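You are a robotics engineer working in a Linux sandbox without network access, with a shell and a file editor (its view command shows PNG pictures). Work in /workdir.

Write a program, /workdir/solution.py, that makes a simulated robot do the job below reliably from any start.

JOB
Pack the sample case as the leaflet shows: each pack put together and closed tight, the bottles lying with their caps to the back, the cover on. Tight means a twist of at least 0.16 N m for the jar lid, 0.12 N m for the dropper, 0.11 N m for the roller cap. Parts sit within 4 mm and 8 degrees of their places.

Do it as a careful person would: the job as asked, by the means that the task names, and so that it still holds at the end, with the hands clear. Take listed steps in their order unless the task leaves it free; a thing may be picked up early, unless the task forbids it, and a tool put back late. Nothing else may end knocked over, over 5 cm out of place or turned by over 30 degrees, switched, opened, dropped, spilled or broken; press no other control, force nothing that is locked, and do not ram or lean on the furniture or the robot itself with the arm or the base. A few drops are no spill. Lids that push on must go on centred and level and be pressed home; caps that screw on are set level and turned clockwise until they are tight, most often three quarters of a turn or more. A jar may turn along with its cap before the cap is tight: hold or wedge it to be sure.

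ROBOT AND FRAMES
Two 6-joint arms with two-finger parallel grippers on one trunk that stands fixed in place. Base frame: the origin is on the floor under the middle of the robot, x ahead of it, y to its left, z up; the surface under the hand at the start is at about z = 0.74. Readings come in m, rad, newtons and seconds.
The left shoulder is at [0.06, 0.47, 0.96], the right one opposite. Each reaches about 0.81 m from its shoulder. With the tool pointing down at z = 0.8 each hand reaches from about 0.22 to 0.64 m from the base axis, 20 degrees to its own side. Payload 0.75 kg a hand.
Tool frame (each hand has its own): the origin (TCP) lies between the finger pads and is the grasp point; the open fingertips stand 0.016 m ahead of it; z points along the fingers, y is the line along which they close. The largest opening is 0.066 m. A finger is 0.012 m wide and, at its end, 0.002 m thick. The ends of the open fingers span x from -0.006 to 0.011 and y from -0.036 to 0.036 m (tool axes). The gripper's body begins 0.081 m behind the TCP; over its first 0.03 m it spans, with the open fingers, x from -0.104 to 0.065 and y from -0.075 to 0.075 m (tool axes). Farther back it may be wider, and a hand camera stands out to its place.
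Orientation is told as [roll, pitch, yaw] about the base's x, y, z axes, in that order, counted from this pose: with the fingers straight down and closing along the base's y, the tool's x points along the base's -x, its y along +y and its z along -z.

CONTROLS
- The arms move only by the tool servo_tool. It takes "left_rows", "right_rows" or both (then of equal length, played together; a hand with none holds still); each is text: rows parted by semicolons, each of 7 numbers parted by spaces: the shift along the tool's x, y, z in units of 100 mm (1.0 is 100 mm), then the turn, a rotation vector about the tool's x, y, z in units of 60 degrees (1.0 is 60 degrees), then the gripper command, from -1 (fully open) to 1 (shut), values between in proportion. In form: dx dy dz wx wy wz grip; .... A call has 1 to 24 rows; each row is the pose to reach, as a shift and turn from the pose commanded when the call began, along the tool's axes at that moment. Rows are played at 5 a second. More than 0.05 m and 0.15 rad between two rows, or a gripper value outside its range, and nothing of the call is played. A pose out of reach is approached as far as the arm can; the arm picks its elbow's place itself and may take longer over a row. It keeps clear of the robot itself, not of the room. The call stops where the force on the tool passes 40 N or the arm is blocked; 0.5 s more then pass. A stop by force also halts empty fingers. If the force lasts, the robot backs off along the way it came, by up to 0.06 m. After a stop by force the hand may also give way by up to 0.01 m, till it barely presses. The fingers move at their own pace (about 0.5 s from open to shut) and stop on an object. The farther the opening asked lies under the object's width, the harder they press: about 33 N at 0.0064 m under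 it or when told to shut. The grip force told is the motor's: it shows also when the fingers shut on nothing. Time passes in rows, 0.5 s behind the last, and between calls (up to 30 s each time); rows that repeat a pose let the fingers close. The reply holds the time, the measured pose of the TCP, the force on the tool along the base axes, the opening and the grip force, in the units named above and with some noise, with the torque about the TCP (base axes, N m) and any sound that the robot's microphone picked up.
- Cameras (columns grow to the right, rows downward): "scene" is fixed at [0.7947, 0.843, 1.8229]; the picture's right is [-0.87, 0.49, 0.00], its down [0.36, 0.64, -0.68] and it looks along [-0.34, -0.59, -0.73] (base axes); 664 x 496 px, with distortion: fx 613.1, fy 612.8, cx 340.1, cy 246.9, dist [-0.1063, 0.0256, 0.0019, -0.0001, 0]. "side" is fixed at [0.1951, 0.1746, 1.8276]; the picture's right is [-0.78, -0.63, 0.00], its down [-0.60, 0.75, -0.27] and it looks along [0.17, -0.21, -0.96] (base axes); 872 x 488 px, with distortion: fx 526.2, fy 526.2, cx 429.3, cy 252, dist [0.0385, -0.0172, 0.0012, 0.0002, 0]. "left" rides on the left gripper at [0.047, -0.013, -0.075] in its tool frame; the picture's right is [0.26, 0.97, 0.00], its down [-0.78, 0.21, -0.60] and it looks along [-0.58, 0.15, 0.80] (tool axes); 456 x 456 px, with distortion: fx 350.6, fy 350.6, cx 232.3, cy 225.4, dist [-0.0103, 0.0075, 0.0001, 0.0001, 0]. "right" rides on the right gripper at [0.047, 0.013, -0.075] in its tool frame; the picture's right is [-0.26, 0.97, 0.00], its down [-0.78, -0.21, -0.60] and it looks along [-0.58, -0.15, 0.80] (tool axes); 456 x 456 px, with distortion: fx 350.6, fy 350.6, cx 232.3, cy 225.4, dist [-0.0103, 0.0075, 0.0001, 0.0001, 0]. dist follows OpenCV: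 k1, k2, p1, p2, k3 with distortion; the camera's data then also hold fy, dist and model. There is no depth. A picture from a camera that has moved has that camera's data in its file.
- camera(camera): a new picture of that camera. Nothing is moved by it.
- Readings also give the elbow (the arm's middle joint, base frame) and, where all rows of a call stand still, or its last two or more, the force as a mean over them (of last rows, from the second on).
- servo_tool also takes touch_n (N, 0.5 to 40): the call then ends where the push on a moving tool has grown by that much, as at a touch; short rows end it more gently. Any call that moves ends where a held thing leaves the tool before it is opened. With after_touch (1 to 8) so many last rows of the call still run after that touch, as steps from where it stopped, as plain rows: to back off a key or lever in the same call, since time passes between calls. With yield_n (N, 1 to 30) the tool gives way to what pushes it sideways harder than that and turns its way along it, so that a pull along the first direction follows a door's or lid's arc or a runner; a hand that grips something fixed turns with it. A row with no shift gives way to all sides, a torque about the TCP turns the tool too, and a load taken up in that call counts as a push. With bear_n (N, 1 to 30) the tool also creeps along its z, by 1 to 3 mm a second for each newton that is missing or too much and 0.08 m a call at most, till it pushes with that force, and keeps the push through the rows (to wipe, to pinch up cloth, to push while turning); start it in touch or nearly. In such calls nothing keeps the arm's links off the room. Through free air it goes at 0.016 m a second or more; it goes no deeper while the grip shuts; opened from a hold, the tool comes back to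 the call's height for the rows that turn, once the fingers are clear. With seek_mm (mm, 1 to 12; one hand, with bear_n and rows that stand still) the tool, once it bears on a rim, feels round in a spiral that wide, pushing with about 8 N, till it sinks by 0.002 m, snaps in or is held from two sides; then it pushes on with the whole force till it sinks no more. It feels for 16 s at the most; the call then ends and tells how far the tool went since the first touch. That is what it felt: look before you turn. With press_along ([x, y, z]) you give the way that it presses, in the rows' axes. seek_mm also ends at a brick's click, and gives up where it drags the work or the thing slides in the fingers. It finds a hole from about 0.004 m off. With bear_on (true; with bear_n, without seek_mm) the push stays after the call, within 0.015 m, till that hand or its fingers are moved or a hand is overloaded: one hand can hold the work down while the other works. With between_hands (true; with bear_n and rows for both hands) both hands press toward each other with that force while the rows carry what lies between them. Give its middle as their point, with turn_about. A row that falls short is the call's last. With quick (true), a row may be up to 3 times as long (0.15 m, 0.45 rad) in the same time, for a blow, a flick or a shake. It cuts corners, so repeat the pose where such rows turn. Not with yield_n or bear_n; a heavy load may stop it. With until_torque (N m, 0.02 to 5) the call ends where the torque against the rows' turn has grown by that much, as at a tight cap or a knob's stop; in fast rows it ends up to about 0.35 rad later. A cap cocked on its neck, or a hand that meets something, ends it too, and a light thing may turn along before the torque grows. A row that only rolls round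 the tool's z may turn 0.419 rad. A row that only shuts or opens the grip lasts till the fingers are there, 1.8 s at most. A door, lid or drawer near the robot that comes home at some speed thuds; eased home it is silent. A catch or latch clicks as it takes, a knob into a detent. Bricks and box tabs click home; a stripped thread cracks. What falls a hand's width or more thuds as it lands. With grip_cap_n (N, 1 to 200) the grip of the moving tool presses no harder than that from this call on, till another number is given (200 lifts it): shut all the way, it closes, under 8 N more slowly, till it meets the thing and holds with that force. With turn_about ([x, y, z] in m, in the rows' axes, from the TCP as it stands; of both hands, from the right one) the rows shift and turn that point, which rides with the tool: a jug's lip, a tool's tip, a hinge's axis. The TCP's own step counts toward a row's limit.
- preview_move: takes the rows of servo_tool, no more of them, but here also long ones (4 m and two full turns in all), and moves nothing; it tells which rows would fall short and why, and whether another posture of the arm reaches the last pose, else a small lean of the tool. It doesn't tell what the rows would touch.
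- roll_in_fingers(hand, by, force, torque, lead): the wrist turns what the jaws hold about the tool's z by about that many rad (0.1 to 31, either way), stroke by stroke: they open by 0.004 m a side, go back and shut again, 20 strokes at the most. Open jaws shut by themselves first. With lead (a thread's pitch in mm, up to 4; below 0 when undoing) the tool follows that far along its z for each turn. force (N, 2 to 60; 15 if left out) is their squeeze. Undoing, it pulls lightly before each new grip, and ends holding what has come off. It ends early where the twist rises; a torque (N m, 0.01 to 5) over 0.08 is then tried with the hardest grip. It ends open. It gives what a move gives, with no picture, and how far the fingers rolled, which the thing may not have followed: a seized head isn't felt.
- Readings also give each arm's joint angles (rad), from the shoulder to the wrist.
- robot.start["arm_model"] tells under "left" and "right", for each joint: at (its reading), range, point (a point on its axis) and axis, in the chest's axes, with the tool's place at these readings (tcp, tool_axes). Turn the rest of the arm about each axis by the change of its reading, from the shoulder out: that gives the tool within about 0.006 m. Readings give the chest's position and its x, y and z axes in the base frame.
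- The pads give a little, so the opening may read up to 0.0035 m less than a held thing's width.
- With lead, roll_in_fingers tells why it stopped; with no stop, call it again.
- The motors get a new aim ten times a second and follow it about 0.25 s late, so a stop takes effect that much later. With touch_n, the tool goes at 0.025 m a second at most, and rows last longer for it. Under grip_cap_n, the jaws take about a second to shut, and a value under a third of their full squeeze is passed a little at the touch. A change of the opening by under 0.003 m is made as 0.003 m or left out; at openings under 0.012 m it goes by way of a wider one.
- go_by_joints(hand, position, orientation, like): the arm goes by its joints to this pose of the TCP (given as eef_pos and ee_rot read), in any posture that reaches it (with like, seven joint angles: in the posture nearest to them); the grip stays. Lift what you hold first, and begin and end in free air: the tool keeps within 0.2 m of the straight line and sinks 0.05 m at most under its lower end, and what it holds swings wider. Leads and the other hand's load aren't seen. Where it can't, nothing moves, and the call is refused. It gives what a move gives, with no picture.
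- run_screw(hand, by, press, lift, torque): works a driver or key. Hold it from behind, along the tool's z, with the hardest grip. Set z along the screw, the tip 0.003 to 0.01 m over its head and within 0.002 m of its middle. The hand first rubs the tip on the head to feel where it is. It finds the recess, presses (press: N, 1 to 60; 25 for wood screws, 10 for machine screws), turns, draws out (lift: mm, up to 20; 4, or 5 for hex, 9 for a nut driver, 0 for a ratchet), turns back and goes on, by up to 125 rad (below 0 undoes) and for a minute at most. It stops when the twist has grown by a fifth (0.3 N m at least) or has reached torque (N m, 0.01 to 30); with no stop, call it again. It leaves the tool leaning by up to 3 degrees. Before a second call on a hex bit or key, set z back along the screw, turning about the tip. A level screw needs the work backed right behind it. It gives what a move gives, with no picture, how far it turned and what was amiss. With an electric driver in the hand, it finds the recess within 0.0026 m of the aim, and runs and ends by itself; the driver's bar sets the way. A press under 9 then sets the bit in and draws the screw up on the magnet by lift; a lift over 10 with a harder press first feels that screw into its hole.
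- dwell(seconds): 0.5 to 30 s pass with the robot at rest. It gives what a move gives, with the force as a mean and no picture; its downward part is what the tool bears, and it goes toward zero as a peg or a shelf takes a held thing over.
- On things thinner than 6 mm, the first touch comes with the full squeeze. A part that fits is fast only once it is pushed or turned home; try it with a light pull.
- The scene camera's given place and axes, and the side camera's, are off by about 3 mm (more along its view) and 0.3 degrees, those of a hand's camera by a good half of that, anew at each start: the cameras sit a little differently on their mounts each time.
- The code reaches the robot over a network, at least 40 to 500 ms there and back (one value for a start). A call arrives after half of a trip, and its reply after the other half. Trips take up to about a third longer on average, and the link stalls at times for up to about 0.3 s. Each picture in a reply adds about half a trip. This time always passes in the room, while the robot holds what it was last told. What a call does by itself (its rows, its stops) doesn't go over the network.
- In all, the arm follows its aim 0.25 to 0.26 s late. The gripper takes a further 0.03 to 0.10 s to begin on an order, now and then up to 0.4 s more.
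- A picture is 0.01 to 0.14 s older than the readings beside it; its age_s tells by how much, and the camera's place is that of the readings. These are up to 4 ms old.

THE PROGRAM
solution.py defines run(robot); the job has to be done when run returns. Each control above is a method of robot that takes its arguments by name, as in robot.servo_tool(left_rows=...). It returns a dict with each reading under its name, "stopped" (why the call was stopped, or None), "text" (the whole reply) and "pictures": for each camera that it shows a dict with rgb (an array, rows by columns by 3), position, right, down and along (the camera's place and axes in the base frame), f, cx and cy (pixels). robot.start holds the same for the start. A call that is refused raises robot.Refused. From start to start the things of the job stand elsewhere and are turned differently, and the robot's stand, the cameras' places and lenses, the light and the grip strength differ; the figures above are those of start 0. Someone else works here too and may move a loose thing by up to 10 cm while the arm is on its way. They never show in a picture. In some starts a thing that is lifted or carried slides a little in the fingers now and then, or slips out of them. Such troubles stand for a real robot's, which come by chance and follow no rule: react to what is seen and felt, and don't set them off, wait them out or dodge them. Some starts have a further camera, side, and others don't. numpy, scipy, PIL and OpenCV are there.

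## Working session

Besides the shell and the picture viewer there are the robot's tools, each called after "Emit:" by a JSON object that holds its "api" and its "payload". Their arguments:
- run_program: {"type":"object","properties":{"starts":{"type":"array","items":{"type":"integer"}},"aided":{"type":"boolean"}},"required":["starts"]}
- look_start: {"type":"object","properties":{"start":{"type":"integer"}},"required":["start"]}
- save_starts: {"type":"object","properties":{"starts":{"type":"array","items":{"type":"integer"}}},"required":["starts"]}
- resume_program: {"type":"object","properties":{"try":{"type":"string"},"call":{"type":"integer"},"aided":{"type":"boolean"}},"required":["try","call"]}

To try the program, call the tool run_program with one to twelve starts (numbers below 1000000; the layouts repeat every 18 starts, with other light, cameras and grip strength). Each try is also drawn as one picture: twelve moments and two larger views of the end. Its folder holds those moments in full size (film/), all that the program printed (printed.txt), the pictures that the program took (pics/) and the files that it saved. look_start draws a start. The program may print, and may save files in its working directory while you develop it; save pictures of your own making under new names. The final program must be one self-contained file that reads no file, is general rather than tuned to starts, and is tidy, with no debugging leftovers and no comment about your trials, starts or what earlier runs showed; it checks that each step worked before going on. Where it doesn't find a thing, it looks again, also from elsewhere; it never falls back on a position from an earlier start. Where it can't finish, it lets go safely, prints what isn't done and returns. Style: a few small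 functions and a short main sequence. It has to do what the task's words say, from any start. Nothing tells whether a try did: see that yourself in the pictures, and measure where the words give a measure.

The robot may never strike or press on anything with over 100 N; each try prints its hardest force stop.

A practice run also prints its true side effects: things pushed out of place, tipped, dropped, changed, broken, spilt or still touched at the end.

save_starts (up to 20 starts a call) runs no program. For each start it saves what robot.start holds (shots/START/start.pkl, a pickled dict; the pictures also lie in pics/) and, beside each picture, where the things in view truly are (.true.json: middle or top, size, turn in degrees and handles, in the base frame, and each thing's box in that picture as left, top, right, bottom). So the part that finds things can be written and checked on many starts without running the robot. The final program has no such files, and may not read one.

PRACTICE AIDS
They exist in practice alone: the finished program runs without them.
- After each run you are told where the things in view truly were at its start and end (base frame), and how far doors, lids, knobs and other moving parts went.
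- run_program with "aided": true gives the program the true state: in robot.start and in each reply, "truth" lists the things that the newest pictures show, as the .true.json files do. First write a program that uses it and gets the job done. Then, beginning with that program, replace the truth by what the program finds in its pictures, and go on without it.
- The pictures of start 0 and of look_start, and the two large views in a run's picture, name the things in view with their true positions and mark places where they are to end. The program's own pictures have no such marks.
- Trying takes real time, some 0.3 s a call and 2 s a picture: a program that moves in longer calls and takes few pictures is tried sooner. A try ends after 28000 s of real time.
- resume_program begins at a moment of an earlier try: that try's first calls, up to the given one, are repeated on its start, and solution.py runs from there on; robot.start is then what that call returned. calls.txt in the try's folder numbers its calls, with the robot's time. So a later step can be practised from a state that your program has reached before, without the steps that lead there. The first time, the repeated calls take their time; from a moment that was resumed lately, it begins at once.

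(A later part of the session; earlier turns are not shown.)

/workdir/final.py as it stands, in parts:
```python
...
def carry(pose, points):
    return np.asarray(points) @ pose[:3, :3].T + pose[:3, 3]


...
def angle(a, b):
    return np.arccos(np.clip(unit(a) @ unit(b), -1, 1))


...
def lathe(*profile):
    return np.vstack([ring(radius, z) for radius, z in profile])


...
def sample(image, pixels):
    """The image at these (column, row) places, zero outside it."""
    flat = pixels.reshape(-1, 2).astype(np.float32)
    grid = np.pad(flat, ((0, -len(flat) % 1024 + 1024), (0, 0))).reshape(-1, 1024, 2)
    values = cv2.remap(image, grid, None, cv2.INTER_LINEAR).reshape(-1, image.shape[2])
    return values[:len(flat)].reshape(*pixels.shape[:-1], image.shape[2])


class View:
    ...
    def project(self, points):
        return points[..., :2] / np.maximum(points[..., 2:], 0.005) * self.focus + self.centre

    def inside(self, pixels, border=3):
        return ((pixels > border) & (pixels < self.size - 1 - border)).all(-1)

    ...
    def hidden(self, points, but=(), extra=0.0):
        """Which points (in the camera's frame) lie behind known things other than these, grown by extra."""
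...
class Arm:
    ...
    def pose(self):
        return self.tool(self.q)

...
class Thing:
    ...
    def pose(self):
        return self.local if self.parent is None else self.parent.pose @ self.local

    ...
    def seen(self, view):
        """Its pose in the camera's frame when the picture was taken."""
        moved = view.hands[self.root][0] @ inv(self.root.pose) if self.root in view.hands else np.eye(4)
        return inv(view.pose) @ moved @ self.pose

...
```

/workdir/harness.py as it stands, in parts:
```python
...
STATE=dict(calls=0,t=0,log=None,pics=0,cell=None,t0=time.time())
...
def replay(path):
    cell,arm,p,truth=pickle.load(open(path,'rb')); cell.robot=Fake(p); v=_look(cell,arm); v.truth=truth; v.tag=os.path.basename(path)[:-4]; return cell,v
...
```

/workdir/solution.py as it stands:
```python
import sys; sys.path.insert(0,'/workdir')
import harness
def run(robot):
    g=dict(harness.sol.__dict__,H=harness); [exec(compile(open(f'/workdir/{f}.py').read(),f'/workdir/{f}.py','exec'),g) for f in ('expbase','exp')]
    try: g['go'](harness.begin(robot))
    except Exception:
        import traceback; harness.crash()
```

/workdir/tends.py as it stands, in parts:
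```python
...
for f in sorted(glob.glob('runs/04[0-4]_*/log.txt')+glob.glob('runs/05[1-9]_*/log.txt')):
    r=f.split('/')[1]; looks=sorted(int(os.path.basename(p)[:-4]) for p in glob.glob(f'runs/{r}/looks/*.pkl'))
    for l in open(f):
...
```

```bash
cd /workdir; cat dig.py seg.sh | head -70; ls runs/054_start138 | head -40
```

```text
"""dev: digest of runs: python3 dig.py 042 [-l]"""
import sys,glob,re
for d in sorted(glob.glob(f'/workdir/runs/{sys.argv[1]}*_start*'),key=lambda d:(d.split('_start')[0],int(d.split('start')[1]))):
    L=open(d+'/log.txt').read().splitlines(); out=[]; low=[]
    for l in L:
        m=re.match(r'\[(\d+) \S+ \S+\] +(.*)',l)
        if not m: continue
        c,t=m.groups()
        if t.startswith(('TROUBLE','CRASH','REFUSED','GAVE')+('seated?',)*('-s' in sys.argv)) or 'FLIP' in t: out.append(f'{c}:{t[:130].replace("TROUBLE ","").replace("the ","")}')
        elif t.startswith('said') and not re.search(r"\['heard: (snap|click)[^']*'\] *$",t): out.append(f'{c}:{t[5:120]}')
        elif t.startswith('=='): low.append('|'+t[3:].replace('put_in_','').replace('_bottle','B').replace('screw_tight_','S').replace('press_home_','P')[:9])
        elif t.startswith('lowered'): low.append(f"{float(t.split('over ')[1]):.0f}")
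    print('##',d.split('/')[-1],L[-1][:70]); print('  ','; '.join(out)[:1500])
    if '-l' in sys.argv: print('  ',' '.join(low))
#!/bin/bash
# seg.sh RUN from to
awk -F'[][ ]' -v a=$2 -v b=$3 '$2>=a && $2<=b' runs/$1/log.txt | sed 's/ cpu[0-9]*\]/]/' | cut -c1-${4:-220}
calls.txt
cp_0114_surveyed.pkl
cp_0262_put_in_jar.pkl
cp_0295_put_in_jar.pkl
cp_0355_put_in_cup.pkl
cp_0406_put_in_liner.pkl
cp_0435_put_in_lid.pkl
cp_0483_screw_tight_lid.pkl
cp_0568_put_in_jar.pkl
cp_0600_put_in_dropper.pkl
cp_0654_screw_tight_dropper.pkl
cp_0717_put_in_dropper_bottle.pkl
cp_0766_put_in_insert.pkl
cp_0809_press_home_insert.pkl
cp_0823_put_in_roller_cap.pkl
cp_0867_screw_tight_roller_cap.pkl
cp_0953_put_in_roller_bottle.pkl
cp_1018_put_in_perfume_cap.pkl
cp_1113_press_home_perfume_cap.pkl
cp_1128_put_in_perfume_bottle.pkl
cp_1214_put_in_compact.pkl
cp_1286_put_in_cover.pkl
film
film.png
log.txt
looks
pics
printed.txt
s_0262_ends_roller_cap0.jpg
s_0262_ends_roller_cap1.jpg
s_0336_mate_jar0.jpg
s_0336_mate_jar1.jpg
s_0336_mate_jar2.jpg
s_0389_mate_cup.jpg
s_0406_seated_cup.jpg
s_0469_mate_lid.jpg
s_0483_seated_lid.jpg
s_0505_hold_jar.jpg
s_0555_hold_jar.jpg
s_0583_mate_jar0.jpg
```

```bash
cd /workdir; grep -n "TROUBLE\|seated?\|found " runs/054_start138/printed.txt | cut -c1-200 | head -40
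```

```text
(no output)
```

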